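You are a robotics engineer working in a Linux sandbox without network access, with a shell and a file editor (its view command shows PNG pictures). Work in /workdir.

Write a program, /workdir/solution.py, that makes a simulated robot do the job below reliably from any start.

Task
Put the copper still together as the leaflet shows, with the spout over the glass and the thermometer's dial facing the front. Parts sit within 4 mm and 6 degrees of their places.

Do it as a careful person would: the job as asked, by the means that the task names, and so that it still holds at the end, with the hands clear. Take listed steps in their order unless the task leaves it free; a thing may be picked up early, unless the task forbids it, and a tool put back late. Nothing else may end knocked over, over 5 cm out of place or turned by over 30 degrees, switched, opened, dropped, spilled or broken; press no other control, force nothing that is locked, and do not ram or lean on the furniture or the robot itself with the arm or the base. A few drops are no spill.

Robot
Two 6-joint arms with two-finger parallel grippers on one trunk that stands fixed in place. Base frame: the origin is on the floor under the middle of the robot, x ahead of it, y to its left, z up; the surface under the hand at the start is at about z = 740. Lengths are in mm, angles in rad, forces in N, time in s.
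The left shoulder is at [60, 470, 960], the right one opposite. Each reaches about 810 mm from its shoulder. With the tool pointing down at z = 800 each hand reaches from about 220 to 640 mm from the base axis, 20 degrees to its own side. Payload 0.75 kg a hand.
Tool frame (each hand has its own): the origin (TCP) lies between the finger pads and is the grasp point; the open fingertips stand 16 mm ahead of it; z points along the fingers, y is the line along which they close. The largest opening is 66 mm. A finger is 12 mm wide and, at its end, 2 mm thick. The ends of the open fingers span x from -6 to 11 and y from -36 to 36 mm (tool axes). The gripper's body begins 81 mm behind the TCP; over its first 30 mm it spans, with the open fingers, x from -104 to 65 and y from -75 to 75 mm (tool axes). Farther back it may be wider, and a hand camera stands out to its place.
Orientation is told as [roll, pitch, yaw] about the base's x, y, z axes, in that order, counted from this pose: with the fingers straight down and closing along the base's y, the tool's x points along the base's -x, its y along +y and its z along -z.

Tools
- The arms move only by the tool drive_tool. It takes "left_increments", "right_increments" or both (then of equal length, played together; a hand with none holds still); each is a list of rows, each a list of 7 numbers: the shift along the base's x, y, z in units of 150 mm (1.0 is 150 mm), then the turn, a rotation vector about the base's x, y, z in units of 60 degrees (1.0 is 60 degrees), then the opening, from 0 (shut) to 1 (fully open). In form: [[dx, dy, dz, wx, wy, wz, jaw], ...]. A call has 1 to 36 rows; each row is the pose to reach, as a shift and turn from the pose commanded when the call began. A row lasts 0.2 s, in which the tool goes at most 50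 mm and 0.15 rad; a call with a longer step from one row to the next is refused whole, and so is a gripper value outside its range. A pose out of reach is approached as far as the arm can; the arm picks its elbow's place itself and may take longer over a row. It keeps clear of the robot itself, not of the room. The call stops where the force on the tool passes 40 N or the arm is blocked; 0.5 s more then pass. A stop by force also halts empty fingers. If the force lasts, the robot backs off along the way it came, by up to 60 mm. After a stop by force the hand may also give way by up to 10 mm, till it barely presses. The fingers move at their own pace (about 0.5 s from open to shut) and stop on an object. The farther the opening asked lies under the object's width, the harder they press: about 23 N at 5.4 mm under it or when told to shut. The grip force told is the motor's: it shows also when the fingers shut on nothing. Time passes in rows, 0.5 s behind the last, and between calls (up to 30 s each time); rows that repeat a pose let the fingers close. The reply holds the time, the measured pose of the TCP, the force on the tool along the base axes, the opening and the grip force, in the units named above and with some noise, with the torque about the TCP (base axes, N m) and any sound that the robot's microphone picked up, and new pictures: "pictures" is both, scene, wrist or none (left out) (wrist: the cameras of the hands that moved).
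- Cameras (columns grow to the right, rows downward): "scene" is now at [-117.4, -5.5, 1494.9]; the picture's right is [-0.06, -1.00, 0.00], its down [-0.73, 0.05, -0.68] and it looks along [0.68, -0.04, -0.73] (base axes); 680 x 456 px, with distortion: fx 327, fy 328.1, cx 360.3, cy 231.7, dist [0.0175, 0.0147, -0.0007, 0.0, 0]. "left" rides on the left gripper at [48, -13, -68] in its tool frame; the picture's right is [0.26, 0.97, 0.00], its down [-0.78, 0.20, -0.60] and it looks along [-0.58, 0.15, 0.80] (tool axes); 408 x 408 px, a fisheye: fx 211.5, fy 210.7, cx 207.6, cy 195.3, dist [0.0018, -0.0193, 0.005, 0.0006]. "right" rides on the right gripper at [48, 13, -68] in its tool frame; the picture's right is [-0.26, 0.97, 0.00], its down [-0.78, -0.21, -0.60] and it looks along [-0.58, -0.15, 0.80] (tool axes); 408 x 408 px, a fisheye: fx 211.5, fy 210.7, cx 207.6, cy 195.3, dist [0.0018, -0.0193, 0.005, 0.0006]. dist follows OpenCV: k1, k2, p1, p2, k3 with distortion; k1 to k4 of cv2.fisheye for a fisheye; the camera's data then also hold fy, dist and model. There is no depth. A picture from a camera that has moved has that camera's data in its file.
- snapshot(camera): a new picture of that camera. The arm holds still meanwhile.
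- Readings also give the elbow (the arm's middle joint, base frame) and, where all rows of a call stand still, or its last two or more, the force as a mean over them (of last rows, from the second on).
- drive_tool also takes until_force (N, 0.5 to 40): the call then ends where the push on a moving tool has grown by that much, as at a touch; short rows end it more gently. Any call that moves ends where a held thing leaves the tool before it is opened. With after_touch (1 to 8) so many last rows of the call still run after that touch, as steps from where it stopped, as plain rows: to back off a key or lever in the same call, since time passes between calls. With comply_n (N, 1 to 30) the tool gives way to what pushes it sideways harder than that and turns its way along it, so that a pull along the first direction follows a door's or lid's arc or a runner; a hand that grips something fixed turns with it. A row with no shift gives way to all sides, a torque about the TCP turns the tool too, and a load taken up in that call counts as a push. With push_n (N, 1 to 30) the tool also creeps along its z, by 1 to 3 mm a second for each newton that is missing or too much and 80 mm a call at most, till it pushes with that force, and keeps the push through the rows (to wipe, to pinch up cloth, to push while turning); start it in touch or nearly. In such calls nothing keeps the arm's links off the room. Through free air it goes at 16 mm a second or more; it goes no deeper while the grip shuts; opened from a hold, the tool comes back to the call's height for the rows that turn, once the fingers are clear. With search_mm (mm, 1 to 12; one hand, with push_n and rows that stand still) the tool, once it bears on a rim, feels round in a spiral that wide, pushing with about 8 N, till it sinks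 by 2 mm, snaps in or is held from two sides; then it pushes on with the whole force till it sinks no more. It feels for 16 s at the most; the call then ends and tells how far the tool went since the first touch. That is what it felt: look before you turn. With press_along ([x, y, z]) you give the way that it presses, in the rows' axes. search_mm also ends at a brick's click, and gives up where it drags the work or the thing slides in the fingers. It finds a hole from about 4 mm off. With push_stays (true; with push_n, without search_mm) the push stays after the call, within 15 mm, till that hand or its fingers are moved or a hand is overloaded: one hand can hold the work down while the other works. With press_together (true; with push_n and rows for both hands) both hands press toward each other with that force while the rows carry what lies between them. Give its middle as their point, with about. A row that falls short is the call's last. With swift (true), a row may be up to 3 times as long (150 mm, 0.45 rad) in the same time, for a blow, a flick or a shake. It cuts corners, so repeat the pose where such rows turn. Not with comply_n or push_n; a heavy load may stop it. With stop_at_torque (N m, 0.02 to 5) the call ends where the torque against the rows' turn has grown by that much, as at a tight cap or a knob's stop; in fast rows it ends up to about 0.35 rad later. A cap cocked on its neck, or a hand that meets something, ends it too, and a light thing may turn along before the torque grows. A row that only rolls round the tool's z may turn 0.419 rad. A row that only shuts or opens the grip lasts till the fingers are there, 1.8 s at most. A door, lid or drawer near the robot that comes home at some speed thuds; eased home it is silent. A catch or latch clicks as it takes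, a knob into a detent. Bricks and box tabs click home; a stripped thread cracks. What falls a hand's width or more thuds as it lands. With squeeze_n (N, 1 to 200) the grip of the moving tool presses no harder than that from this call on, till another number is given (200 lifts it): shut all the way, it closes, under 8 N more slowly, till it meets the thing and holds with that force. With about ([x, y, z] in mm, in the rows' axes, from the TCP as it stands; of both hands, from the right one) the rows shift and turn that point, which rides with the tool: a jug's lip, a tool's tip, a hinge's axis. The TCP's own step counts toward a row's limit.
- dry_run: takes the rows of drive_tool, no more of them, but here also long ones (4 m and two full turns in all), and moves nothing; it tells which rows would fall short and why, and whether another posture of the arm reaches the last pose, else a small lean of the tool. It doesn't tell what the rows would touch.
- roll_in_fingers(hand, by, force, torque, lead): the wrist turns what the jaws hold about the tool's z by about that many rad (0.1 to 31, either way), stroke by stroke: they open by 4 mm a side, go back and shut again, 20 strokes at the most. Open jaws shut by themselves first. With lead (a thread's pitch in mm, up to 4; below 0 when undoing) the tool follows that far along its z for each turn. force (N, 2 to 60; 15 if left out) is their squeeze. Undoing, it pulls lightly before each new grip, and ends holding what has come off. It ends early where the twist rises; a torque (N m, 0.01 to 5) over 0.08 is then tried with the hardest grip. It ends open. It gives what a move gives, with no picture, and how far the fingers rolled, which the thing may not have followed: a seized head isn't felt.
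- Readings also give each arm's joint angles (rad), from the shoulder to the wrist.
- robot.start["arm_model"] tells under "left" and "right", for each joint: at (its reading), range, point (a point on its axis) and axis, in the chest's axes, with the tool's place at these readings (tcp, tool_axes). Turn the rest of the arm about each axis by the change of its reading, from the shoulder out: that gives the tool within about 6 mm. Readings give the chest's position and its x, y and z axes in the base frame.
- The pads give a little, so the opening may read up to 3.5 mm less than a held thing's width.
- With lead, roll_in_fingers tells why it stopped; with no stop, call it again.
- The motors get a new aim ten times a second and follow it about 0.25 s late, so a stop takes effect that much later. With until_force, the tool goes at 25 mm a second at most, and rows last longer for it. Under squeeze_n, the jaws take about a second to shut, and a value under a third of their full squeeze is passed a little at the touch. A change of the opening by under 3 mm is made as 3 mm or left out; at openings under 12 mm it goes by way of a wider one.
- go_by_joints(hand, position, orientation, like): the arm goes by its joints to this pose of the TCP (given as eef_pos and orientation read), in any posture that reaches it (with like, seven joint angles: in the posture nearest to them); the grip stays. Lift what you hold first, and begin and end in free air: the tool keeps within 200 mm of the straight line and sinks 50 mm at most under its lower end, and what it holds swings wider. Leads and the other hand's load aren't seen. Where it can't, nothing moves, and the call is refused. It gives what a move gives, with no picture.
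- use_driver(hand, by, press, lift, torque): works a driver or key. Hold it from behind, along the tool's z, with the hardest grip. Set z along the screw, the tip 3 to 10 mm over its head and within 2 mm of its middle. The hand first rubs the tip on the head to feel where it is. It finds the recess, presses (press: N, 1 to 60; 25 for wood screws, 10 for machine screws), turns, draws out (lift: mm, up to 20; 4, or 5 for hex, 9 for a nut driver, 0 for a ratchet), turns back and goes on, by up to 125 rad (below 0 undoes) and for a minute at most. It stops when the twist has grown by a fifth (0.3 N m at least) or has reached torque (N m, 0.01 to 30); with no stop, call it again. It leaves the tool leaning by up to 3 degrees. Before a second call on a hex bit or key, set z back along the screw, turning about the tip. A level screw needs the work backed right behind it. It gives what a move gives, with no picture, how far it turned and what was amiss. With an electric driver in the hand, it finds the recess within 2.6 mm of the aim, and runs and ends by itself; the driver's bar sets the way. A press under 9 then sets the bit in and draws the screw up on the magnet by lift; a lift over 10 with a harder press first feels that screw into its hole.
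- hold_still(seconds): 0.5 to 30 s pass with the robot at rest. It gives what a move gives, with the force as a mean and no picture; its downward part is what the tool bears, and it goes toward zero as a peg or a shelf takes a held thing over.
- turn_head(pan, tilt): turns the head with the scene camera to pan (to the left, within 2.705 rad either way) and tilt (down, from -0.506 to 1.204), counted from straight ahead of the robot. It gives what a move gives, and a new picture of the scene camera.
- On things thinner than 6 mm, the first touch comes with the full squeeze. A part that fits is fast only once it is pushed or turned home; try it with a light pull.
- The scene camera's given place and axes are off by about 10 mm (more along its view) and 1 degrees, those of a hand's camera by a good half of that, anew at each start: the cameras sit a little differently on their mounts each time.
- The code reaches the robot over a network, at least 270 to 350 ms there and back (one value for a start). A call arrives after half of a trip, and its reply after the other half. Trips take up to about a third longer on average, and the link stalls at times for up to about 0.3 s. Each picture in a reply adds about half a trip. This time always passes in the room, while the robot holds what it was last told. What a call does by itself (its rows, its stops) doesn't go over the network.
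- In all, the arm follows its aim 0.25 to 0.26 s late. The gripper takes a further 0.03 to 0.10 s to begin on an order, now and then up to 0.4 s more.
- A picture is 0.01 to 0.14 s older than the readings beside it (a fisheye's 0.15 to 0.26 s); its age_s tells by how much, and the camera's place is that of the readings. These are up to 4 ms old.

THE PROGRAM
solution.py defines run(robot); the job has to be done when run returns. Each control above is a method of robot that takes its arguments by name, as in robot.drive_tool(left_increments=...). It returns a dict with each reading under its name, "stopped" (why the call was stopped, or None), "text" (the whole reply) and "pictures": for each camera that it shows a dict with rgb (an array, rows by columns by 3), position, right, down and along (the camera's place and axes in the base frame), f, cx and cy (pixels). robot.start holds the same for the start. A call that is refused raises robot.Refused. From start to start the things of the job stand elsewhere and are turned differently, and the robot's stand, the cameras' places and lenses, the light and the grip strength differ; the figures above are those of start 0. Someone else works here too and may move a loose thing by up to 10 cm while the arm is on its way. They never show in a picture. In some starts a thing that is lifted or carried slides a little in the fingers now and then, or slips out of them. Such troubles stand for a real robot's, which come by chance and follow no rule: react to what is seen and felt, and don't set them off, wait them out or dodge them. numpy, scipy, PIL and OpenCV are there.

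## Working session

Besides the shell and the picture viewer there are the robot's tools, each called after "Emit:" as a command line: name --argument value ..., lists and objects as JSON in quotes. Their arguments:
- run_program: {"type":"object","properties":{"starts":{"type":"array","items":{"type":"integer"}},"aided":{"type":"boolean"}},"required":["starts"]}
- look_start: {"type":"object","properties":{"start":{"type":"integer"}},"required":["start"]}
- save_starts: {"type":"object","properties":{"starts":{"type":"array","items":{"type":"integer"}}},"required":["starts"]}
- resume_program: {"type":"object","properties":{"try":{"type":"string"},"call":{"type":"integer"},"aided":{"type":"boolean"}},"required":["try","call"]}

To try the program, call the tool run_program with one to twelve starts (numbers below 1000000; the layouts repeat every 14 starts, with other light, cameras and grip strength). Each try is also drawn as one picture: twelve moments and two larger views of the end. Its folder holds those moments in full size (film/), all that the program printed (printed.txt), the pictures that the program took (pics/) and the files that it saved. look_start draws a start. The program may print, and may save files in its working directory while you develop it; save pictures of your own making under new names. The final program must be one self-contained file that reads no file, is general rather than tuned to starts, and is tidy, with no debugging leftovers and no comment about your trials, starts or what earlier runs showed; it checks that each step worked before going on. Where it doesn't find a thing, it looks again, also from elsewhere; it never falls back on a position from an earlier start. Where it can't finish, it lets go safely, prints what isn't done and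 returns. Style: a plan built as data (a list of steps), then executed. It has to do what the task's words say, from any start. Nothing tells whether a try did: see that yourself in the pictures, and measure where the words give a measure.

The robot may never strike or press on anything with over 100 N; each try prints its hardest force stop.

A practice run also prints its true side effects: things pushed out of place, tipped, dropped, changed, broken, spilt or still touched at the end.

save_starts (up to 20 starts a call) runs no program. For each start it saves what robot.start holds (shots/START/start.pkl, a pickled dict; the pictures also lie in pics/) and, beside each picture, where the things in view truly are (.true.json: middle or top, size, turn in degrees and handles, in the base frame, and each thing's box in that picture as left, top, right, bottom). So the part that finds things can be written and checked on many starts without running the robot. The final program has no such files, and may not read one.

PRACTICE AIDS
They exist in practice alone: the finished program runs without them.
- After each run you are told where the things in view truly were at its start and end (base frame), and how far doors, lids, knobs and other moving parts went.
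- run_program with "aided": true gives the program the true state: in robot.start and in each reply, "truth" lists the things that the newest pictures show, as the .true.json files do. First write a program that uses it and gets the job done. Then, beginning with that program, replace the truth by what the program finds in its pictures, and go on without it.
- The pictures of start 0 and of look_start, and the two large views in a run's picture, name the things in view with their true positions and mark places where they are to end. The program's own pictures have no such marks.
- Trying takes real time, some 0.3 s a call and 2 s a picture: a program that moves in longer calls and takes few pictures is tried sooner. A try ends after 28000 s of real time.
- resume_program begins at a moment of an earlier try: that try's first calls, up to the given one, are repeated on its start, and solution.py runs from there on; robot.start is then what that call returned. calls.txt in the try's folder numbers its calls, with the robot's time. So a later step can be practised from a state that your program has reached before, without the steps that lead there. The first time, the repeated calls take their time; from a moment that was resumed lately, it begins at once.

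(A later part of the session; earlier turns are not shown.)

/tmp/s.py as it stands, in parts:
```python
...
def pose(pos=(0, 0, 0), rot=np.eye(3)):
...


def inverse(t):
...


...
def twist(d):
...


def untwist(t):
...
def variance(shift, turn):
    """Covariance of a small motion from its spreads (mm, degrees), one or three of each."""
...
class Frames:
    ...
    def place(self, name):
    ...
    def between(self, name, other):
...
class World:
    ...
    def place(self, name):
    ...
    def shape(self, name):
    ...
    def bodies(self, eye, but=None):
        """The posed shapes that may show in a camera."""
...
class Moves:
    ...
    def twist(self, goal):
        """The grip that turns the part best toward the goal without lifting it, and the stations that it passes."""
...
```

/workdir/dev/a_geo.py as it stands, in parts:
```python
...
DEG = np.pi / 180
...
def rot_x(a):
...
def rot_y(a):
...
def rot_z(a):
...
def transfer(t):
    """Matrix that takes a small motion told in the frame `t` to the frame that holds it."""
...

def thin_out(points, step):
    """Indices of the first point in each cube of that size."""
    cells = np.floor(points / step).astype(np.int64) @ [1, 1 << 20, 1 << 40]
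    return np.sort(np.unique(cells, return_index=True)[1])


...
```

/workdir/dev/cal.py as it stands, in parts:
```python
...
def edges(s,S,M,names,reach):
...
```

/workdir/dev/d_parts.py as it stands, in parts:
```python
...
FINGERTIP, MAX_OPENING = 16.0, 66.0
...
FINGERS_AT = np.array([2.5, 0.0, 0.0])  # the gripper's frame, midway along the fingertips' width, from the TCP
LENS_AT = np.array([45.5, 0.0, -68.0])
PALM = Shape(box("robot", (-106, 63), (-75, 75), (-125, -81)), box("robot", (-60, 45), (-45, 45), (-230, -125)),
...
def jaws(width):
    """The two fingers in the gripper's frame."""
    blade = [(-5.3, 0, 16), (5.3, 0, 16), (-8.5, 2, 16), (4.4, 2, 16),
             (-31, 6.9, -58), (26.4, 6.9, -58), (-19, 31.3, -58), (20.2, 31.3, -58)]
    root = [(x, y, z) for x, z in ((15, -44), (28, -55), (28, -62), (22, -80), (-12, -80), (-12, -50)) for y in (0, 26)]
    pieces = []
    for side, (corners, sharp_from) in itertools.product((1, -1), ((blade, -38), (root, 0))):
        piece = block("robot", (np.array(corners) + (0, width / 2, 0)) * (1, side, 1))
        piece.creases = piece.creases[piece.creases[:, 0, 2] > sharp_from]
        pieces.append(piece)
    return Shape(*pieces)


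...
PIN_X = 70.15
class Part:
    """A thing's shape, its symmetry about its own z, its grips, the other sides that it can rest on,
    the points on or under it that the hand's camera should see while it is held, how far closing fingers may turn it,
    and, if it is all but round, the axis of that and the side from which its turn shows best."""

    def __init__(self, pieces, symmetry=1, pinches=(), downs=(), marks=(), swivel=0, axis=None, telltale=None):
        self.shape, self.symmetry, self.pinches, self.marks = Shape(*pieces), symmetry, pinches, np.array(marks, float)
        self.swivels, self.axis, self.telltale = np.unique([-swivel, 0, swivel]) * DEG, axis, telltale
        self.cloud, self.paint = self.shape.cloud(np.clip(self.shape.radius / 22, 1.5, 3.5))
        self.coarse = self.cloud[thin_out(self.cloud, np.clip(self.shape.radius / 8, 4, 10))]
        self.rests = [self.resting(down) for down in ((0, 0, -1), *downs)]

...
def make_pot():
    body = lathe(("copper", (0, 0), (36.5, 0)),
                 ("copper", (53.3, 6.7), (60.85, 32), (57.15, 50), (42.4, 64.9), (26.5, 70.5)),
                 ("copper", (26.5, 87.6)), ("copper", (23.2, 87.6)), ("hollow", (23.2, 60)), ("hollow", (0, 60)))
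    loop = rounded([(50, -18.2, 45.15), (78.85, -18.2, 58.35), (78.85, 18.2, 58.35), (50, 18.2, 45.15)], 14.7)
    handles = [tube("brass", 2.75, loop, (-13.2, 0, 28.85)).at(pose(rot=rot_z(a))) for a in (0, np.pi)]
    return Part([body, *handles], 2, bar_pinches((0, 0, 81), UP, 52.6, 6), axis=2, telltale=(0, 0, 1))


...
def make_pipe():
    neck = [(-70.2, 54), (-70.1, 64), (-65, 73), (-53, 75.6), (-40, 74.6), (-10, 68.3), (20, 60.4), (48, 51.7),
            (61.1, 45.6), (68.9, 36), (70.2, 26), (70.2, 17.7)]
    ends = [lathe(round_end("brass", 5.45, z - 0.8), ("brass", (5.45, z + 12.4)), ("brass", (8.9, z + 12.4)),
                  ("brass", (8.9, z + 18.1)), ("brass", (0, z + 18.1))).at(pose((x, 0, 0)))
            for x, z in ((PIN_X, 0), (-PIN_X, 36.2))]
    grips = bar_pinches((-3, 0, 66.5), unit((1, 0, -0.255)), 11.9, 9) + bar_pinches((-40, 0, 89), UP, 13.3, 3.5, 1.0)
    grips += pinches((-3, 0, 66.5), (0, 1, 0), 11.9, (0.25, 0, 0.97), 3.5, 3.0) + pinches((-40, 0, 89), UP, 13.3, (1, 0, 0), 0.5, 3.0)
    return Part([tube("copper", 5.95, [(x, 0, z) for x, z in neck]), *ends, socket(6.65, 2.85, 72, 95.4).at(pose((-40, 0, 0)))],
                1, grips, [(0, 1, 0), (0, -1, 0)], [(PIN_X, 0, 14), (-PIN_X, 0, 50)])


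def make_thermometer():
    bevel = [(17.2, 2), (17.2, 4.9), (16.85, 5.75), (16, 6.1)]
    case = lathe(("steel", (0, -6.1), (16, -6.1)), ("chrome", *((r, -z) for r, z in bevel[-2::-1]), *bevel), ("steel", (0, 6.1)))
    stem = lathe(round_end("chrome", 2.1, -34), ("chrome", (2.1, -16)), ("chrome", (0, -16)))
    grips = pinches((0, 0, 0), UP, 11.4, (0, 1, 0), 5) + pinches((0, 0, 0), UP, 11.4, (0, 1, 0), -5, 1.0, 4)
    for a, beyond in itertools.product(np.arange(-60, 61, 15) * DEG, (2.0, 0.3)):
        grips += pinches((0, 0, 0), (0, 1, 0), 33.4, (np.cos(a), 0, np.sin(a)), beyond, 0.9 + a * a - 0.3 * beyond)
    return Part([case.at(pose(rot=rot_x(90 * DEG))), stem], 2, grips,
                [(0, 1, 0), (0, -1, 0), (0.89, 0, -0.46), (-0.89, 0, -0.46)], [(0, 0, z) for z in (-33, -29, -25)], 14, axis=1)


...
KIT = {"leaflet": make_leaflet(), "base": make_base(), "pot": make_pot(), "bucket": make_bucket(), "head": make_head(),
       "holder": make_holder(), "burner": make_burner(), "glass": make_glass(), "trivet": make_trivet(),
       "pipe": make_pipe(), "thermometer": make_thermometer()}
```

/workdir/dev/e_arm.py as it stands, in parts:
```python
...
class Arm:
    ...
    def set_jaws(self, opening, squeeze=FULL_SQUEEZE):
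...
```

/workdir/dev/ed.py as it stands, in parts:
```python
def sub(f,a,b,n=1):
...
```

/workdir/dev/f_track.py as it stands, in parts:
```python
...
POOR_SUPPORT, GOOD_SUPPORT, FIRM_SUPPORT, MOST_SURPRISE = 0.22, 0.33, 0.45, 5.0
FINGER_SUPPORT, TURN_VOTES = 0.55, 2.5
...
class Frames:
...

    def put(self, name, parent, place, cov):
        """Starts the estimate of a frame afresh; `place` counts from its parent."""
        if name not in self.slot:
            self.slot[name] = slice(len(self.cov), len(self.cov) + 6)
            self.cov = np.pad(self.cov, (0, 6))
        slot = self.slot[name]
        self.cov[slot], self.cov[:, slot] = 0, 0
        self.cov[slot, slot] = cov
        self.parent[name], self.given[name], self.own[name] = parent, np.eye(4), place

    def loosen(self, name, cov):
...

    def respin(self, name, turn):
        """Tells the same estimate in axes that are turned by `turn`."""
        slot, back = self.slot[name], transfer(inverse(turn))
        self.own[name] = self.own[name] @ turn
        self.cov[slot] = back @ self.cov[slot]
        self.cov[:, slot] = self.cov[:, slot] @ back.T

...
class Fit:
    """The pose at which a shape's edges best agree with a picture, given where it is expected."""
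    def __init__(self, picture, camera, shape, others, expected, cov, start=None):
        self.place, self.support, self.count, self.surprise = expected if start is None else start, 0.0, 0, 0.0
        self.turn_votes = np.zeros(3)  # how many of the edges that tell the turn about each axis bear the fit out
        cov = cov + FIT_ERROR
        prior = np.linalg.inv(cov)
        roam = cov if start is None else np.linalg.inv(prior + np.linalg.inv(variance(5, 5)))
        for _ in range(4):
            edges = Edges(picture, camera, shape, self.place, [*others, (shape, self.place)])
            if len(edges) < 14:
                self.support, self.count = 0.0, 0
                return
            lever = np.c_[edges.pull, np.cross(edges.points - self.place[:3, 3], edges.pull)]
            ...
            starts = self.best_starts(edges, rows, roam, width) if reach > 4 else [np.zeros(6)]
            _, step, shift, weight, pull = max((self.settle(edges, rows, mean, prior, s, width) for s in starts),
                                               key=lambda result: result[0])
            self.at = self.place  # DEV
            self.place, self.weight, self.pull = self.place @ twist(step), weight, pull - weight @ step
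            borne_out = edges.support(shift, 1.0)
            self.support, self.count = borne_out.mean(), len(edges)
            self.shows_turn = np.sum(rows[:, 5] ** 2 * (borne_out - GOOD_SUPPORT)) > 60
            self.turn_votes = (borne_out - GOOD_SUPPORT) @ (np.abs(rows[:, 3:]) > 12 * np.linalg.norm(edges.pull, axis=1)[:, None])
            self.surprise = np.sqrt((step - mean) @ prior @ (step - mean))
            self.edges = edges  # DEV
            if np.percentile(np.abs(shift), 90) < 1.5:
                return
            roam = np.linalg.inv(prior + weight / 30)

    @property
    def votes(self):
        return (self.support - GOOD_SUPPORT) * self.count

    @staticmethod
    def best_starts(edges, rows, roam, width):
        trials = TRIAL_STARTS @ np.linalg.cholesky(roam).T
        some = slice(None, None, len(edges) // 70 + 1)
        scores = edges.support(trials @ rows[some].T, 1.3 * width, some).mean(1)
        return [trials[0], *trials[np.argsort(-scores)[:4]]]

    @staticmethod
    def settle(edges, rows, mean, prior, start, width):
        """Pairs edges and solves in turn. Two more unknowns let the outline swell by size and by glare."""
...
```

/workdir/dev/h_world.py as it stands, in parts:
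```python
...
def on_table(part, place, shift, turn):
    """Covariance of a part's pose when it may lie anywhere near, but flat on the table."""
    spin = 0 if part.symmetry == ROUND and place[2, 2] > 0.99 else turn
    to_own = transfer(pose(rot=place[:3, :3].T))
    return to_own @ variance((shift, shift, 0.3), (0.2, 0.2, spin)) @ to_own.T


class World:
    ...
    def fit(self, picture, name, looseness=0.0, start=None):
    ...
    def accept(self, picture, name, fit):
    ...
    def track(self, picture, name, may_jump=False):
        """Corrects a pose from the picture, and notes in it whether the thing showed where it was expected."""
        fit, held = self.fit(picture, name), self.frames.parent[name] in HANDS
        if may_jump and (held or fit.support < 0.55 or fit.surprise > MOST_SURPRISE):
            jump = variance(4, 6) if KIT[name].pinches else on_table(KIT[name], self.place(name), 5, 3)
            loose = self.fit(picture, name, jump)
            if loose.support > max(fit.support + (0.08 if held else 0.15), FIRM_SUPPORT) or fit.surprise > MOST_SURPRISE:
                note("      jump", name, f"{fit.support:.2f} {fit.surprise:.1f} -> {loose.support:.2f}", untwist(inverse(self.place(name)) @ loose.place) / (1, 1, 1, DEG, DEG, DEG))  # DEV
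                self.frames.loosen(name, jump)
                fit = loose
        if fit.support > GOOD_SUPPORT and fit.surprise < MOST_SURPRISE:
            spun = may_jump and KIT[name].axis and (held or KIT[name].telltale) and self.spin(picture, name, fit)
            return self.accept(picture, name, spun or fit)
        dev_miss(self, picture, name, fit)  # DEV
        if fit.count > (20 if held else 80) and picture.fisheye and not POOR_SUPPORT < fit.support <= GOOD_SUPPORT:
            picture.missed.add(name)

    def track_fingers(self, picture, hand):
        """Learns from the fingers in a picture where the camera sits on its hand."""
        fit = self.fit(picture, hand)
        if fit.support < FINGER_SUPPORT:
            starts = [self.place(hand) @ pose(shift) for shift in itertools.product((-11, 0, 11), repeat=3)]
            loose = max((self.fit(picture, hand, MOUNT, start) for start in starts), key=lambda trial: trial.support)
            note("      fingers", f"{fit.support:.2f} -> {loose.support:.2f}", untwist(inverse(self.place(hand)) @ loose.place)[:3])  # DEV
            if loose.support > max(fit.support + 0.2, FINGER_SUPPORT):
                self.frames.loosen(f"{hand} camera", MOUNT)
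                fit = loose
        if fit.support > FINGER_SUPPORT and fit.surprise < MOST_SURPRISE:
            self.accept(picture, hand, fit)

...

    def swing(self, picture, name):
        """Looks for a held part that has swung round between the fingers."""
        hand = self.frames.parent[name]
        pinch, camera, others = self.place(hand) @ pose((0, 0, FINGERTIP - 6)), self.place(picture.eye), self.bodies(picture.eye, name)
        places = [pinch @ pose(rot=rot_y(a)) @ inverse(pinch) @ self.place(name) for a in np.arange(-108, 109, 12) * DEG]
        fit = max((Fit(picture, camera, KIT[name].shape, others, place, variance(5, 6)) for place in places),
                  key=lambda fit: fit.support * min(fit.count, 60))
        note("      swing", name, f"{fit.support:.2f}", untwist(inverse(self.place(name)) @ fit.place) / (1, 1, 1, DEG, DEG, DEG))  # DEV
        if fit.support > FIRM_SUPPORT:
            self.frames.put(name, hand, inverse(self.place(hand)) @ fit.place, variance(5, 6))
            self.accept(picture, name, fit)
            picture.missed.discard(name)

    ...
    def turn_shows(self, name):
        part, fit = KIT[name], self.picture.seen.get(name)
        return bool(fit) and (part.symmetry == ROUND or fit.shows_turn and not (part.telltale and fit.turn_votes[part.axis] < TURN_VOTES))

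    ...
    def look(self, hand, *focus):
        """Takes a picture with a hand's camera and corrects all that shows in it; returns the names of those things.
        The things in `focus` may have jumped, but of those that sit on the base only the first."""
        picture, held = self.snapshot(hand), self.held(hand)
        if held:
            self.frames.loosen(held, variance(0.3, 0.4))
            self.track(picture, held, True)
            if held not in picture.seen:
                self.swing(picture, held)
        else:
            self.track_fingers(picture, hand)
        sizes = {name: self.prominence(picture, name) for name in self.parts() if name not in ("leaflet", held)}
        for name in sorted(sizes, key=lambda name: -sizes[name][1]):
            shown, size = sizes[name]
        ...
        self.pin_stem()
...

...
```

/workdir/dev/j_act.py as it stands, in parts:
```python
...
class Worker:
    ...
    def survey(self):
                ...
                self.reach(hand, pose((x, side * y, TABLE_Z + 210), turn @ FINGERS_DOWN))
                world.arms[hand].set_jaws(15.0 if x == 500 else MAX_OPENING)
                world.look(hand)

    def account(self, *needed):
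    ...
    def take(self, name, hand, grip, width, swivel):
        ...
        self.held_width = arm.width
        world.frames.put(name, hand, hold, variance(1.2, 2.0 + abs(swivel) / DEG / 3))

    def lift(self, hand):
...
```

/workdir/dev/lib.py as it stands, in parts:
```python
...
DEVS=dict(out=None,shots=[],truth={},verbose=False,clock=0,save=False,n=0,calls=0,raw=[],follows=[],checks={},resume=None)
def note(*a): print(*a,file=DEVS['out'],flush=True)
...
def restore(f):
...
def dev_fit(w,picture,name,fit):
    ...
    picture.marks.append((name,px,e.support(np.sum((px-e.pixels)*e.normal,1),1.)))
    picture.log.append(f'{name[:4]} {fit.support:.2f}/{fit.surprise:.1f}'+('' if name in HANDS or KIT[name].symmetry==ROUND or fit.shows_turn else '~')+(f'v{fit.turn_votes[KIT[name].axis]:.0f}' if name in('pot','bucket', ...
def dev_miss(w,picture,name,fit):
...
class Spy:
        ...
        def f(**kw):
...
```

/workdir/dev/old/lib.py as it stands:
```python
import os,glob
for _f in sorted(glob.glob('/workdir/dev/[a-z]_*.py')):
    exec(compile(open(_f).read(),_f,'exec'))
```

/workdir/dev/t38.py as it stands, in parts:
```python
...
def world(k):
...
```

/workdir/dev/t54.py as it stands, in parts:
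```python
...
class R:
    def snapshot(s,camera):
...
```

View /workdir/pics/s.png

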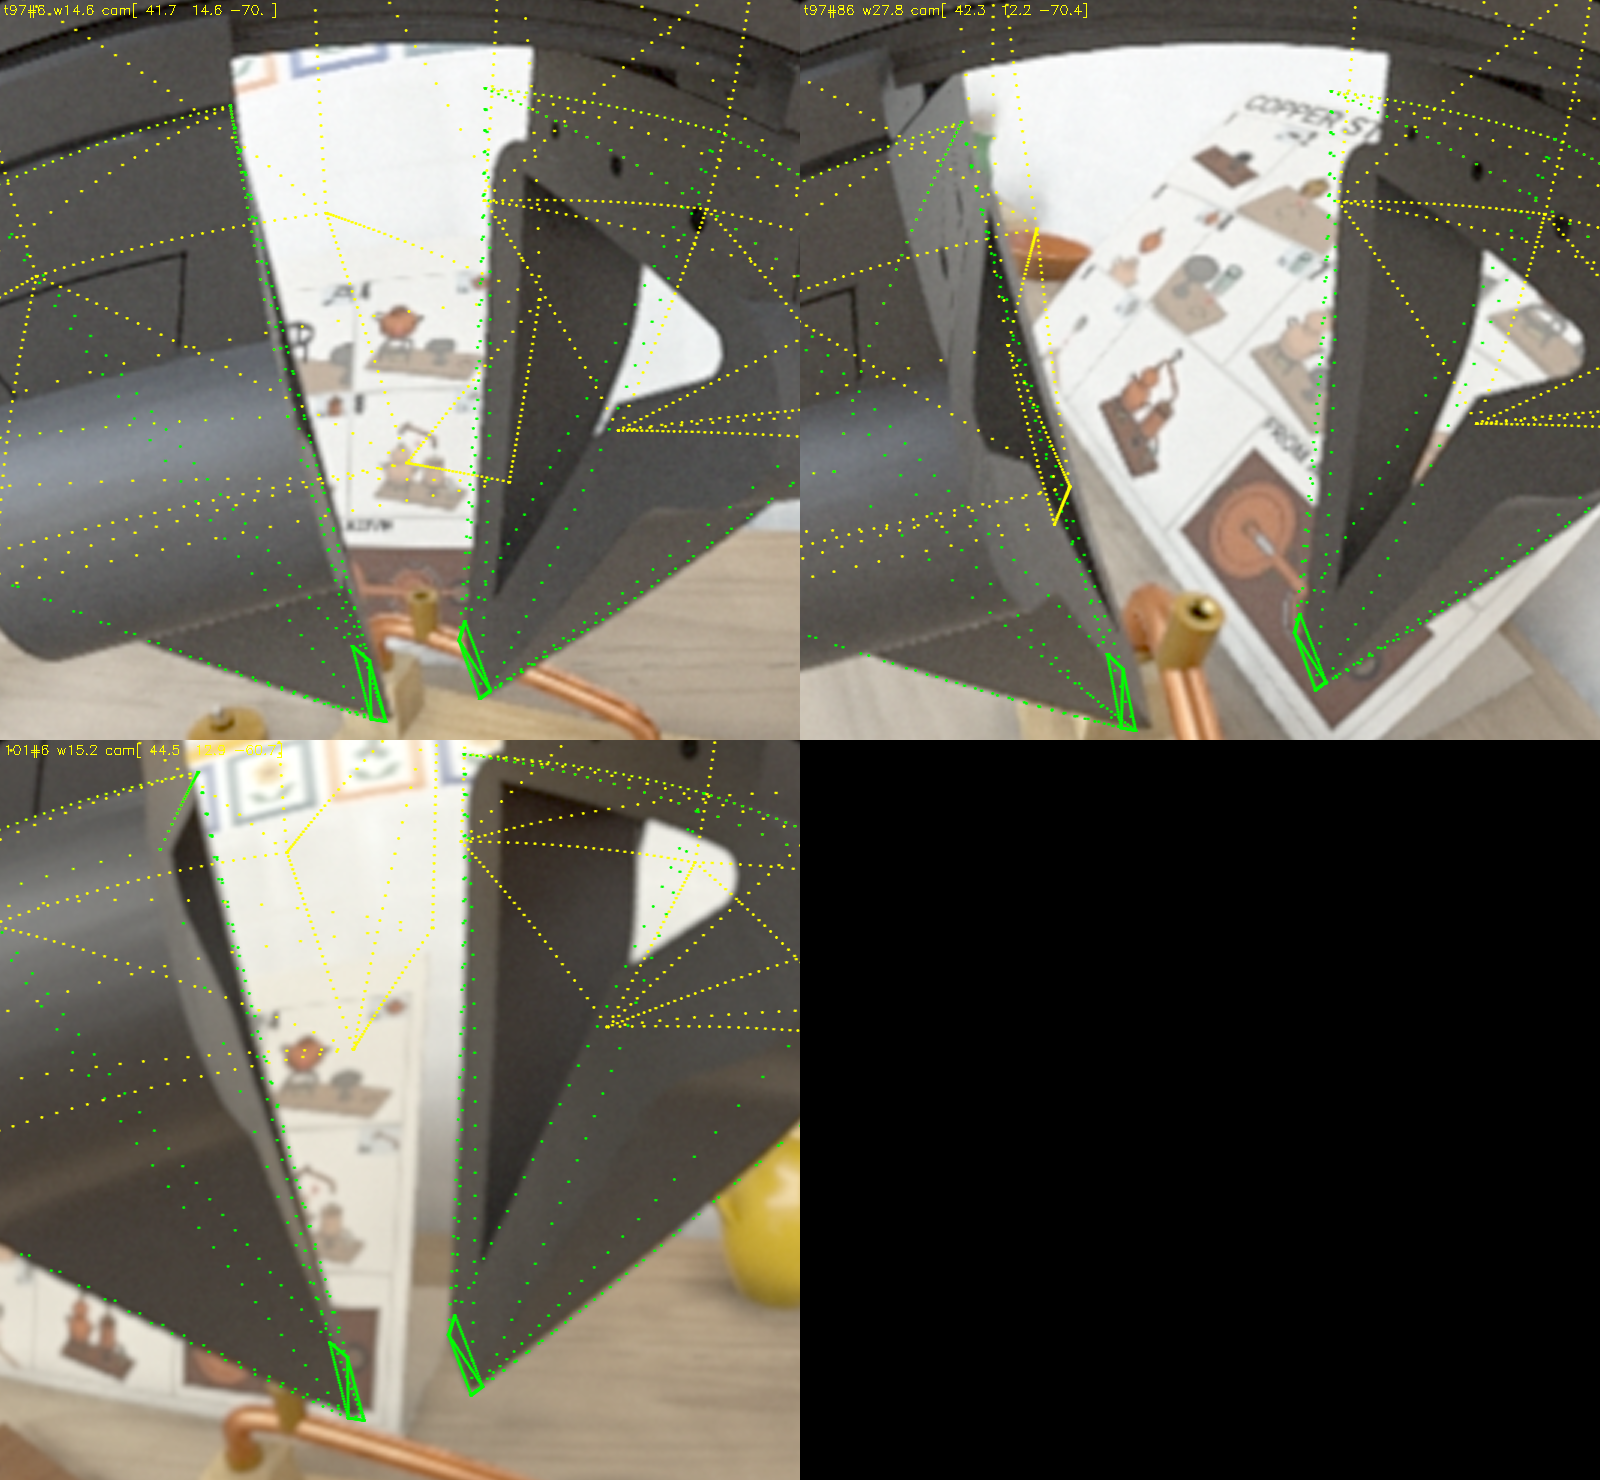

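```bash
cd /workdir/dev; sed -i 's/(-12, -80), (-12, -50)) for y in (0, 26)\]/(-12, -80), (-12, -50)) for y in (7, 28)]/' d_parts.py; cat > t56.py <<'EOF'
# joint best mount over several finger pictures against the EKF's
from lib import *
import sys,re
DEVS['out']=open('/dev/null','w')
def joint(views,G):
    # G: gripper in camera frame
    prior=np.linalg.inv(variance(8,0.5)); G0=G
    for it,sp in enumerate((2.0,1.0,0.5,0.3)):
        W=np.zeros((6,6)); P=np.zeros(6); S=[]
        for w,p,h in views:
            cam=w.place(p.eye); f=Fit(p,cam,w.shape(h),w.bodies(p.eye,h),cam@G,variance(sp,0.1))
            if not f.count: continue
            d=untwist(inverse(f.place)@cam@G); W+=f.weight; P+=f.pull-f.weight@d; S.append(f.support)
        G=G@twist(np.linalg.solve(W+np.linalg.inv(variance(3,0.05)),P))
    S=[Fit(p,w.place(p.eye),w.shape(h),w.bodies(p.eye,h),w.place(p.eye)@G,variance(0.01,0.01)).support for w,p,h in views]
    return G,np.mean(S)
for r in sorted(sum([glob.glob('../runs/'+a) for a in sys.argv[1:]],[])):
  for h in HANDS:
    ns=[int(m.group(1)) for l in open(r+'/out.txt') if (m:=re.match(r'\s+#(\d+) c(\d+) '+h[0]+' '+h[:4],l))]
    V=[(*restore(f'{r}/w{n:03d}.pkl'),h) for n in ns[::max(len(ns)//24,1)]]; last=V[-1]
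    V.sort(key=lambda v:v[0].arms[h].width); V=[V[k] for k in np.unique(np.linspace(0,len(V)-1,12).astype(int)[[0,1,2,3,4,6,11]])]
    G=last[0].frames.between(h,h+' camera')
    s0=np.mean([Fit(p,w.place(p.eye),w.shape(h),w.bodies(p.eye,h),w.place(p.eye)@G,variance(0.01,0.01)).support for w,p,h in V])
    B=max((joint(V,G@pose(s)) for s in ((0,0,0),(-2,0,4),(2,0,-4))),key=lambda t:t[1])
    print(r[8:],h,'cam',inverse(G)[:3,3],'%.2f -> %.2f'%(s0,B[1]),untwist(inverse(G)@B[0])/(1,1,1,DEG,DEG,DEG),flush=True)
EOF
(python t56.py '025*' > /tmp/a.txt &); python t56.py '022*' > /tmp/b.txt; cat /tmp/a.txt /tmp/b.txt
```

```text
025_start100 left cam [ 39.1  -9.7 -59.5] 0.81 -> 0.80 [-0.1 -0.   0.7 -0.1 -0.1 -0. ]
025_start100 right cam [ 45.8   9.6 -69.8] 0.85 -> 0.85 [-0.2  0.   0.8  0.1 -0.   0.1]
025_start101 left cam [ 46.3  -4.3 -68.5] 0.84 -> 0.83 [-0.1 -0.   0.5 -0.  -0.  -0. ]
025_start101 right cam [ 44.4  13.1 -60.2] 0.86 -> 0.86 [-0.2  0.   0.7  0.1 -0.   0.1]
025_start102 left cam [ 36.5  -1.8 -62. ] 0.83 -> 0.82 [-0.2 -0.   1.2 -0.  -0.  -0. ]
025_start102 right cam [ 48.    2.5 -63.9] 0.89 -> 0.89 [-0.1  0.   0.3  0.  -0.   0. ]
025_start103 left cam [ 38.3 -11.5 -69.1] 0.86 -> 0.85 [-0.3  0.   1.6 -0.  -0.1 -0.1]
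025_start103 right cam [ 41.2  17.  -61.9] 0.81 -> 0.82 [-0.3  0.   1.1  0.2 -0.1  0.3]
025_start104 left cam [ 36.2  -4.6 -65.6] 0.81 -> 0.82 [-0.3 -0.1  1.8 -0.  -0.2 -0.1]
025_start104 right cam [ 44.7  17.  -65.8] 0.87 -> 0.87 [-0.1 -0.   0.6  0.1 -0.   0. ]
025_start105 left cam [ 41.1 -13.2 -69.4] 0.87 -> 0.86 [-0.3 -0.   1.3 -0.1 -0.1 -0.1]
025_start105 right cam [ 52.2  11.6 -69.4] 0.91 -> 0.91 [-0.1  0.   0.4  0.1 -0.   0. ]
025_start97 left cam [ 46.4 -14.5 -65.1] 0.87 -> 0.87 [-0.1 -0.   0.6 -0.1 -0.  -0.1]
025_start97 right cam [ 42.2  12.5 -70.5] 0.72 -> 0.84 [-2.3 -2.6  7.   0.2 -0.1 -0.6]
025_start98 left cam [ 40.4 -11.8 -63.3] 0.80 -> 0.79 [-0.2 -0.   0.9 -0.1 -0.  -0.1]
025_start98 right cam [ 50.4  13.7 -71.3] 0.83 -> 0.83 [-0.3 -0.   1.   0.1 -0.   0.1]
022_start84 left cam [ 37.3 -15.2 -67.4] 0.80 -> 0.81 [-0.2 -0.1  1.6 -0.1 -0.  -0.1]
022_start84 right cam [ 39.7  15.5 -62.2] 0.81 -> 0.81 [-0.1  0.1  0.8  0.1 -0.1  0.2]
022_start85 left cam [ 43.4 -11.7 -67. ] 0.04 -> 0.31 [-0.4  3.8 -4.  -0.1  0.  -0. ]
022_start85 right cam [ 41.    7.6 -60.1] 0.82 -> 0.82 [-0.1  0.1  0.4  0.  -0.   0.1]
022_start86 left cam [ 51.6  -6.9 -78.8] 0.93 -> 0.93 [-0.2 -0.   0.7 -0.1 -0.  -0. ]
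022_start86 right cam [ 47.3  13.4 -70. ] 0.87 -> 0.87 [-0.1  0.   0.5  0.1 -0.   0.1]
022_start87 left cam [ 42.9 -10.5 -67. ] 0.83 -> 0.83 [-0.1 -0.1  0.5 -0.  -0.  -0.1]
022_start87 right cam [ 41.7  12.2 -64.1] 0.89 -> 0.88 [-0.1  0.   0.5  0.1 -0.1  0. ]
022_start88 left cam [ 41.8 -14.2 -63. ] 0.83 -> 0.82 [-0.1 -0.1  0.5 -0.1 -0.1 -0.1]
022_start88 right cam [ 47.3  12.4 -73.5] 0.85 -> 0.85 [-0.   0.   0.3  0.1 -0.   0. ]
022_start89 left cam [ 40.   -7.6 -67.6] 0.85 -> 0.84 [-0.1 -0.   0.8  0.   0.  -0. ]
022_start89 right cam [ 46.8  14.8 -64. ] 0.89 -> 0.88 [-0.   0.1  0.2  0.1 -0.   0.1]
022_start90 left cam [ 43.5  -1.3 -67.1] 0.88 -> 0.87 [-0.1 -0.   0.5 -0.   0.  -0. ]
022_start90 right cam [ 44.5   5.7 -73.3] 0.86 -> 0.86 [-0.1  0.   0.4  0.   0.   0. ]
022_start91 left cam [ 41.3 -10.1 -61.8] 0.85 -> 0.84 [-0.2 -0.   0.7 -0.1 -0.  -0.1]
022_start91 right cam [ 51.6  14.5 -73.3] 0.88 -> 0.89 [-0.2 -0.   0.6  0.1 -0.   0. ]
022_start92 left cam [ 48.7 -14.5 -68.8] 0.89 -> 0.88 [-0.1 -0.   0.5 -0.1 -0.  -0.1]
022_start92 right cam [ 39.6  11.6 -57.7] 0.85 -> 0.86 [-0.2  0.   0.8  0.1 -0.1  0.1]
022_start93 left cam [ 50.1 -15.7 -78.2] 0.88 -> 0.88 [-0.1 -0.   0.4 -0.1 -0.  -0.1]
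022_start93 right cam [ 35.7  12.9 -61.6] 0.84 -> 0.84 [-0.1  0.1  0.8  0.   0.   0.1]
```

```bash
cd /workdir/dev; cat > /tmp/e3.py <<'EOF'
from ed import *
# votes about any axis
sub('f_track.py', '''        self.turn_votes = np.zeros(3)  # how many of the edges that tell the turn about each axis bear the fit out
''', '''        self.levers, self.ballots = np.zeros((0, 6)), np.zeros(0)
''')
between('f_track.py', '''            self.turn_votes = (borne_out''', '''            self.surprise = np.sqrt(''', '''            self.levers, self.ballots = rows / np.linalg.norm(edges.pull, axis=1)[:, None], borne_out - GOOD_SUPPORT
''')
sub('f_track.py', '''    @staticmethod
    def best_starts(''', '''    def turn_votes(self, axis):
        """How many of the edges that tell the turn about the z of the frame `axis` bear the fit out."""
        return self.ballots @ (np.abs(self.levers @ transfer(axis)[:, 5]) > 12)

    @staticmethod
    def best_starts(''')
sub('d_parts.py', 'axis=2, telltale', 'axis=np.eye(4), telltale', 0)
sub('d_parts.py', '14, axis=1)', '14,\n                axis=pose(rot=rot_x(90 * DEG)))')
sub('d_parts.py', '''[(PIN_X, 0, 14), (-PIN_X, 0, 50)])''', '''[(PIN_X, 0, 14), (-PIN_X, 0, 50)], axis=pose((-3, 0, 66.5), rot_y(104.3 * DEG)))''')
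sub('d_parts.py', '''    and, if it is all but round, the axis of that and the side from which its turn shows best."""''',
 '''    the frame about whose z it can turn almost unseen, and the side from which that turn shows best."""''')
sub('lib.py', "fit.turn_votes[KIT[name].axis]:.0f}' if name in('pot','bucket','thermometer')", "fit.turn_votes(KIT[name].axis):.0f}' if name in('pot','bucket','thermometer','pipe')")
sub('h_world.py', 'fit.turn_votes[part.axis]', 'fit.turn_votes(part.axis)')
sub('h_world.py', 'may_jump and KIT[name].axis and', 'may_jump and KIT[name].axis is not None and')
between('h_world.py', '''    def track_fingers(''', '''    def swing(''', '''    def find_fingers(self, hand, views):
        """Learns where a hand's camera sits from pictures of its fingers, each paired with their shape at that time."""
        eye = f"{hand} camera"

        def fits(place, cov):
            return [Fit(picture, self.place(eye), shape, [], place, cov) for picture, shape in views]

        starts = [self.place(hand) @ pose(shift) for shift in itertools.product((-10, 0, 10), repeat=3)]
        found = sorted((fit for start in starts for fit in fits(start, variance(5, 0.3))), key=lambda fit: -fit.support)
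        best = max((fit.place for fit in found[:36]), key=lambda place: sum(fit.support for fit in fits(place, variance(0.7, 0.1))))
        note("      fingers", [round(fit.support, 2) for fit in fits(best, variance(0.7, 0.1))], untwist(inverse(self.place(hand)) @ best) / (1, 1, 1, DEG, DEG, DEG))  # DEV
        self.frames.put(eye, hand, inverse(best @ self.frames.given[eye]) @ self.place(eye), variance(1.5, 0.6), self.frames.given[eye])

    def spin(self, picture, name, fit):
        """Looks for the spout, handles, well or stem of a part of which only the body shows; returns a better fit, if there is one."""
        axis, camera, others = KIT[name].axis, self.place(picture.eye), self.bodies(picture.eye, name)
        if fit.turn_votes(axis) > (-1.5 if name == "thermometer" else TURN_VOTES):
            return None
        places = [fit.place @ axis @ pose(rot=rot_z(a)) @ inverse(axis) for a in np.arange(-48, 49, 8) * DEG]
        best = max((Fit(picture, camera, KIT[name].shape, others, place, told_in(axis, variance(0.3, (0.4, 0.4, 4)))) for place in places),
                   key=lambda trial: trial.turn_votes(axis))
        if DEVS["verbose"]: note("      spin?", name, f"{fit.turn_votes(axis):.1f} -> {best.turn_votes(axis):.1f}", untwist(inverse(self.place(name)) @ best.place)[3:] / DEG)  # DEV
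        if best.turn_votes(axis) < max(fit.turn_votes(axis) + 5, TURN_VOTES) or best.support < fit.support - 0.03:
            return None
        note("      spin", name, f"{fit.turn_votes(axis):.1f} -> {best.turn_votes(axis):.1f}", untwist(inverse(self.place(name)) @ best.place) / (1, 1, 1, DEG, DEG, DEG))  # DEV
        self.frames.restart(name, inverse(self.place(name)) @ best.place, told_in(axis, variance(0.5, (1, 1, 5))))
        return best

    def slip(self, name, shift, turn):
        """Covariance of a held part's pose when it shifts and turns that much where it is pinched."""
        return told_in(self.frames.between(self.frames.parent[name], name) @ PINCH, variance(shift, turn))

''')
sub('f_track.py', '''    def put(self, name, parent, place, cov):''', '''    def put(self, name, parent, place, cov, given=np.eye(4)):''')
sub('f_track.py', '''= parent, np.eye(4), place
''', '''= parent, given, place
''')
sub('f_track.py', '''    def respin(self''', '''    def restart(self, name, move, cov):
        """Moves an estimate in its own frame, and loosens it."""
        self.own[name] = self.own[name] @ move
        self.loosen(name, cov)

    def respin(self''')
sub('a_geo.py', '''def thin_out(''', '''def told_in(frame, cov):
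    """The covariance of a small motion of `frame`, told in the frame that holds it."""
    return transfer(frame) @ cov @ transfer(frame).T


def thin_out(''')
sub('h_world.py', '''    to_own = transfer(pose(rot=place[:3, :3].T))
    return to_own @ variance((shift, shift, 0.3), (0.2, 0.2, spin)) @ to_own.T
''', '''    return told_in(pose(rot=place[:3, :3].T), variance((shift, shift, 0.3), (0.2, 0.2, spin)))
''')
sub('d_parts.py', '''LENS_AT = ''', '''PINCH = pose((0, 0, FINGERTIP - 6))
LENS_AT = ''')
sub('h_world.py', '''self.place(hand) @ pose((0, 0, FINGERTIP - 6))''', '''self.place(hand) @ PINCH''')
sub('h_world.py', '''others, place, variance(5, 6)) for place in places),''', '''others, place, self.slip(name, 5, 6)) for place in places),''')
sub('h_world.py', '''@ fit.place, variance(5, 6))''', '''@ fit.place, self.slip(name, 5, 6))''')
sub('h_world.py', '''            jump = variance(4, 6) if KIT[name].pinches else on_table(KIT[name], self.place(name), 5, 3)
''', '''            jump = variance(4, 6) if KIT[name].pinches else on_table(KIT[name], self.place(name), 5, 3)
            jump = self.slip(name, 4, 7) if held else jump
''')
sub('h_world.py', '''self.frames.loosen(held, variance(0.3, 0.4))''', '''self.frames.loosen(held, self.slip(held, 0.3, 0.5))''')
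sub('h_world.py', '''        else:
            self.track_fingers(picture, hand)
''', '''        elif (fit := self.fit(picture, hand)).support > FINGER_SUPPORT and fit.surprise < MOST_SURPRISE:
            self.accept(picture, hand, fit)
''')
sub('j_act.py', '''        world.frames.put(name, hand, hold, variance(1.2, 2.0 + abs(swivel) / DEG / 3))
''', '''        world.frames.put(name, hand, hold, told_in(inverse(hold) @ PINCH, variance(1.2, 2.5 + abs(swivel) / DEG / 3)))
''')
sub('j_act.py', '''                world.arms[hand].set_jaws(15.0 if x == 500 else MAX_OPENING)
                world.look(hand)
''', '''                if x == 360:
                    world.find_fingers(hand, [self.finger_view(hand, opening) for opening in (12.0, 38.0, MAX_OPENING)])
                world.arms[hand].set_jaws(15.0 if x == 500 else MAX_OPENING)
                world.look(hand)

    def finger_view(self, hand, opening):
        self.world.arms[hand].set_jaws(opening)
        return self.world.snapshot(hand), self.world.shape(hand)
''')
EOF
PYTHONPATH=. python /tmp/e3.py; sed -i 's/about_pinch(hold,1.2,2) if .about_pinch. in globals() else variance(1.2,2)/told_in(inverse(hold)@PINCH,variance(1.2,2.5))/' t54.py; python t54.py | cut -c1-150 | tail -32
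cat > t57.py <<'EOF'
# find_fingers from scratch on three saved pictures against the run's final mount
from lib import *
import sys,re,io
for r in sorted(sum([glob.glob('../runs/'+a) for a in sys.argv[1:]],[])):
  for h,ns in (('left',(2,3)),('right',(5,6))):
    end=restore(sorted(glob.glob(r+'/w*.pkl'))[-1])[0]; V=[restore(f'{r}/w{n:03d}.pkl') for n in ns]; w=V[0][0]; DEVS['out']=io.StringIO(); t=time.process_time()
    w.find_fingers(h,[(p,x.shape(h)) for x,p in V])
    print(r[8:],h,DEVS['out'].getvalue().strip()[8:],'to end',(inverse(w.frames.between(h,h+' camera'))@end.frames.between(h,h+' camera'))[:3,3],'%.0fs'%(time.process_time()-t),flush=True)
EOF
(python t57.py '025*' '023*'> /tmp/a.txt &); python t57.py '022*' > /tmp/b.txt; sleep 8; cat /tmp/a.txt /tmp/b.txt | sed 's/np.float64//g'
```

```text
   #4 c0 r righ 0.57/3.1 pipe 0.80/0.6v12 hold 0.70/0.6 pipe -
   #5 c0 r righ 0.66/3.0 pipe 0.79/0.5v18 hold 0.78/0.8 pipe -
   #6 c0 r righ 0.65/2.9 pipe 0.76/0.6v12 hold 0.70/0.3 pipe -
      spin? pipe 0.9 -> 2.8 [-4.7  0.   1.5]
   #7 c0 r pipe 0.58/2.2v1 hold 0.62/0.4 pipe -
354    in base [140.1 332.2  42.7] [-1.9 -0.1 -4.8] miss [ 374.2 -119.3]
      spin? pipe 0.0 -> 0.1 [-38.   -0.1  10.2]
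   #8 c0 r pipe 0.63/1.0v0 base 0.87/0.7 pot 0.62/0.5v6 buck 0.80/0.9~v0 head 0.52/0.1 TRIV! 0.21/0.1 hold 0.85/0.6 pipe -
356    in base [-16.4  -0.4 195.5] [-0.6 -0.2  0.4] miss [ 1.4 31.8]
      spin? pipe -0.0 -> 0.3 [-38.8  -0.3  10.4]
   #9 c0 r pipe 0.62/0.6v-0 base 0.90/0.4 pot 0.61/0.8v11 buck 0.81/0.8~v0 head 0.37/0.1 TRIV! 0.29/0.2 hold 0.81/0.5 pipe -
358    in base [-14.5  -1.4 181.7] [-0.9  0.1  0.8] miss [ 2.  17.8]
      jump pipe 0.49 1.2 -> 0.61 [ 2.2 -7.1  0.6 -6.7 -3.7 -0.7]
      spin? pipe -1.6 -> 0.2 [-36.2  -3.3   6.2]
   #10 c0 r pipe 0.61/1.2v-2 base 0.87/0.9 pot 0.64/0.9v8 buck 0.86/0.6~v0 HEAD! 0.20/0.1 TRIV! 0.25/0.1 hold 0.81/0.2 pipe -
360    in base [-14.1  -2.8 174.7] [-7.  -2.4  0.2] miss [ 2.7 13.6]
      spin? pipe -5.6 -> 0.2 [-29.8  -0.3   7.9]
   #11 c0 r pipe 0.55/0.3v-6 base 0.88/0.6 pot 0.65/0.5v9 buck 0.79/0.6~v0 head 0.36/0.0 triv 0.40/0.1~ hold 0.85/0.4 pipe -
363    in base [-12.  -10.2 182.7] [-8.1 -3.   0.2] miss [ 8.5 22.2]
      spin? pipe -5.5 -> -0.1 [-6.4  0.2  2.1]
   #12 c0 r pipe 0.53/1.1v-6 base 0.88/0.4 pot 0.61/0.6v11 buck 0.89/0.6~v0 head 0.34/0.2 triv 0.35/0.1~ hold 0.80/0.3 pipe -
365    in base [-14.   -6.5 175.2] [-8.3 -2.1  0.7] miss [ 3.9 13.6]
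      spin? pipe -6.4 -> -0.4 [-22.6  -0.3   6. ]
   #13 c0 r pipe 0.53/0.4v-6 base 0.92/0.2 pot 0.64/0.5v9 buck 0.85/0.5~v0 HEAD! 0.29/0.2 triv 0.44/0.1 hold 0.80/0.2 pipe -
368    in base [-14.5 -11.  180.7] [-9.3 -2.8  1. ] miss [ 7.8 19.8]
      jump pipe 0.52 1.2 -> 0.65 [  2.  -10.9   1.8  -8.7  -0.7   2.7]
      spin? pipe -2.1 -> -0.2 [-46.8  -1.1  12.5]
   #14 c0 r pipe 0.65/1.4v-2 base 0.91/0.6 pot 0.64/0.3v12 buck 0.79/0.4~v0 HEAD! 0.14/0.5 triv 0.35/0.2~ hold 0.81/0.2 pipe -
370    in base [-12.  -19.7 174.4] [-17.7  -2.8   3.7] miss [11.4 12.4]
      spin? pipe -2.1 -> 1.0 [-10.9   1.6   3.6]
   #15 c0 r pipe 0.63/2.9v-2 base 0.90/0.6 pot 0.68/0.6v15 buck 0.84/0.5~v0 HEAD! 0.10/0.1 triv 0.43/0.3~ hold 0.76/0.2 pipe -
372    in base [-13.8 -22.7 169. ] [-22.2  -0.5   4.9] miss [12.3  3.4]
023_start94 left [(0.93), (0.89)] [ 3.9 -0.3 -6.3 -0.5 -0.   0.4] to end [-0.6  0.3  0.9] 3s
023_start94 right [(0.91), (0.9)] [-1.   4.6  1.  -0.2 -0.2  0. ] to end [-0.   0.   0.1] 3s
023_start95 left [(0.9), (0.89)] [-0.1 -4.3  8.  -0.3  0.4  0.4] to end [ 0.1 -0.   0.2] 3s
023_start95 right [(0.93), (0.87)] [ 1.7 -1.2 -1.2 -0.1  0.2 -0.4] to end [ 0.  -0.1  0.3] 3s
023_start96 left [(0.74), (0.9)] [  5.4  -2.7 -11.3   0.4  -0.1   0.1] to end [ 0.1  0.1 -0.3] 3s
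023_start96 right [(0.92), (0.79)] [ 0.9 -9.7  6.7  0.   0.2 -0.1] to end [ 1.2  2.5 -3.5] 3s
025_start100 left [(0.88), (0.9)] [ 5.4 -2.6 -8.5 -0.1  0.2  0.5] to end [ 0.1 -0.1 -0. ] 3s
025_start100 right [(0.84), (0.85)] [-1.7  3.4  2.1 -0.2 -0.2  0.3] to end [ 0. -0.  0.] 3s
025_start101 left [(0.87), (0.93)] [ -0.7 -10.    0.7   0.1   0.3   0.4] to end [-0.   0.1  0.5] 3s
025_start101 right [(0.79), (0.85)] [ 0.3 -1.2 -6.7 -0.1  0.1  0.1] to end [ 0.1  0.1 -0.3] 3s
025_start102 left [(0.77), (0.85)] [  8.5 -11.7  -5.7   0.2  -0.1   0.1] to end [ 0.1  0.1 -0.2] 3s
025_start102 right [(0.82), (0.94)] [-2.4  9.  -4.   0.5 -0.5 -0.2] to end [-0.2 -0.  -0.1] 3s
025_start103 left [(0.82), (0.82)] [ 7.1 -2.   2.3 -0.   0.2  0.9] to end [ 0.2  0.1 -0.4] 3s
025_start103 right [(0.84), (0.87)] [ 4.1 -3.4 -5.8  0.2  0.3 -0.4] to end [ 0.  -0.   0.3] 3s
025_start104 left [(0.9), (0.81)] [11.1 -9.5 -0.7  0.1  0.7  0.3] to end [ 0.3  0.2 -0. ] 3s
025_start104 right [(0.89), (0.78)] [-0.3 -4.8 -0.1  0.5 -0.1  0.5] to end [ 0.4 -0.  -1.6] 3s
025_start105 left [(0.72), (0.81)] [ 3.8 -1.3  1.2 -0.2 -0.7  0.2] to end [-0.3  0.3  0. ] 3s
025_start105 right [(0.94), (0.85)] [-7.2  1.2  0.3  0.2 -0.5 -0.1] to end [-0.7 -0.3  1.1] 3s
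025_start97 left [(0.74), (0.88)] [-1.3  1.3 -3.2 -0.3 -0.5  0.6] to end [-0.1  0.1 -0.3] 3s
025_start97 right [(0.88), (0.87)] [ 1.6 -5.   9.4  0.2 -0.6  0. ] to end [ 1.7  2.6 -6.5] 3s
025_start98 left [(0.71), (0.78)] [ 3.2 -0.9 -3.7 -0.  -0.2  0.1] to end [ 0.2 -0.1 -0.8] 3s
025_start98 right [(0.79), (0.84)] [-5.9  0.2  3.8 -0.2  0.3  0. ] to end [ 0.1 -0.   0.5] 3s
022_start84 left [(0.6), (0.82)] [ 7.   0.8  1.1  0.1 -0.4  0.5] to end [ 0.4  0.2 -1.8] 3s
022_start84 right [(0.71), (0.86)] [ 5.5 -3.1 -4.6  0.2  0.4 -0.5] to end [ 0.2 -0.  -0.1] 3s
022_start85 left [(0.77), (0.81)] [14.3  3.1 -6.4 -0.1  0.4 -0.1] to end [-12.7  -0.2  -0.5] 4s
022_start85 right [(0.9), (0.87)] [ 2.8  5.9 -7.5 -0.1 -0.4 -0.2] to end [ 0.  -0.  -0.3] 3s
022_start86 left [(0.92), (0.92)] [-6.9 -5.6  9.8 -0.  -0.4  0.3] to end [-0.2  0.   0.9] 3s
022_start86 right [(0.85), (0.89)] [-1.6  0.3  1.7  0.1 -0.2 -0.2] to end [-0.3 -0.1  0.6] 3s
022_start87 left [(0.93), (0.9)] [ 1.5 -3.  -1.   0.   0.1  0.2] to end [ 0.1 -0.  -0.1] 3s
022_start87 right [(0.83), (0.86)] [ 2.6  1.2 -4.4 -0.  -0.2 -0.2] to end [-0.5 -0.2  1. ] 3s
022_start88 left [(0.76), (0.83)] [ 2.7  0.3 -4.1  0.3 -0.4  0.1] to end [ 0.2  0.1 -1. ] 3s
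022_start88 right [(0.8), (0.9)] [-1.   1.   3.4  0.5 -0.3 -0.3] to end [-1.1 -0.4  2.7] 3s
022_start89 left [(0.83), (0.85)] [ 5.1 -6.4  0.7 -0.1  0.3  0.6] to end [ 0.2  0.1 -0.6] 3s
022_start89 right [(0.85), (0.9)] [-2.2 -1.6 -3.9  0.1  0.3 -0.4] to end [-0.1 -0.1  0.5] 3s
022_start90 left [(0.89), (0.92)] [  1.2 -12.5  -0.8   0.1   0.2   0.3] to end [0.  0.1 0.2] 3s
022_start90 right [(0.9), (0.88)] [-0.4  7.3  5.7 -0.1 -0.1 -0. ] to end [0. 0. 0.] 3s
022_start91 left [(0.75), (0.84)] [ 4.5 -3.8 -5.9 -0.1  0.3  0.5] to end [0.2 0.1 0.1] 3s
022_start91 right [(0.91), (0.88)] [-6.1 -2.3  5.7 -0.1  0.2  0. ] to end [ 0.  -0.1  0.4] 3s
022_start92 left [(0.88), (0.9)] [-3.5  1.1  0.4  0.2  0.   0.1] to end [-0.   0.   0.5] 3s
022_start92 right [(0.9), (0.81)] [ 4.4  0.4 -9.3 -0.3 -0.2  0.3] to end [ 0.1  0.1 -0.3] 3s
022_start93 left [(0.76), (0.9)] [-5.2  2.9  7.6 -0.1 -0.6  0.4] to end [-1.1  0.3  1.8] 3s
022_start93 right [(0.8), (0.86)] [ 9.9  1.7 -4.  -0.  -0.1 -0.3] to end [ 0.2 -0.4 -1.6] 3s
```

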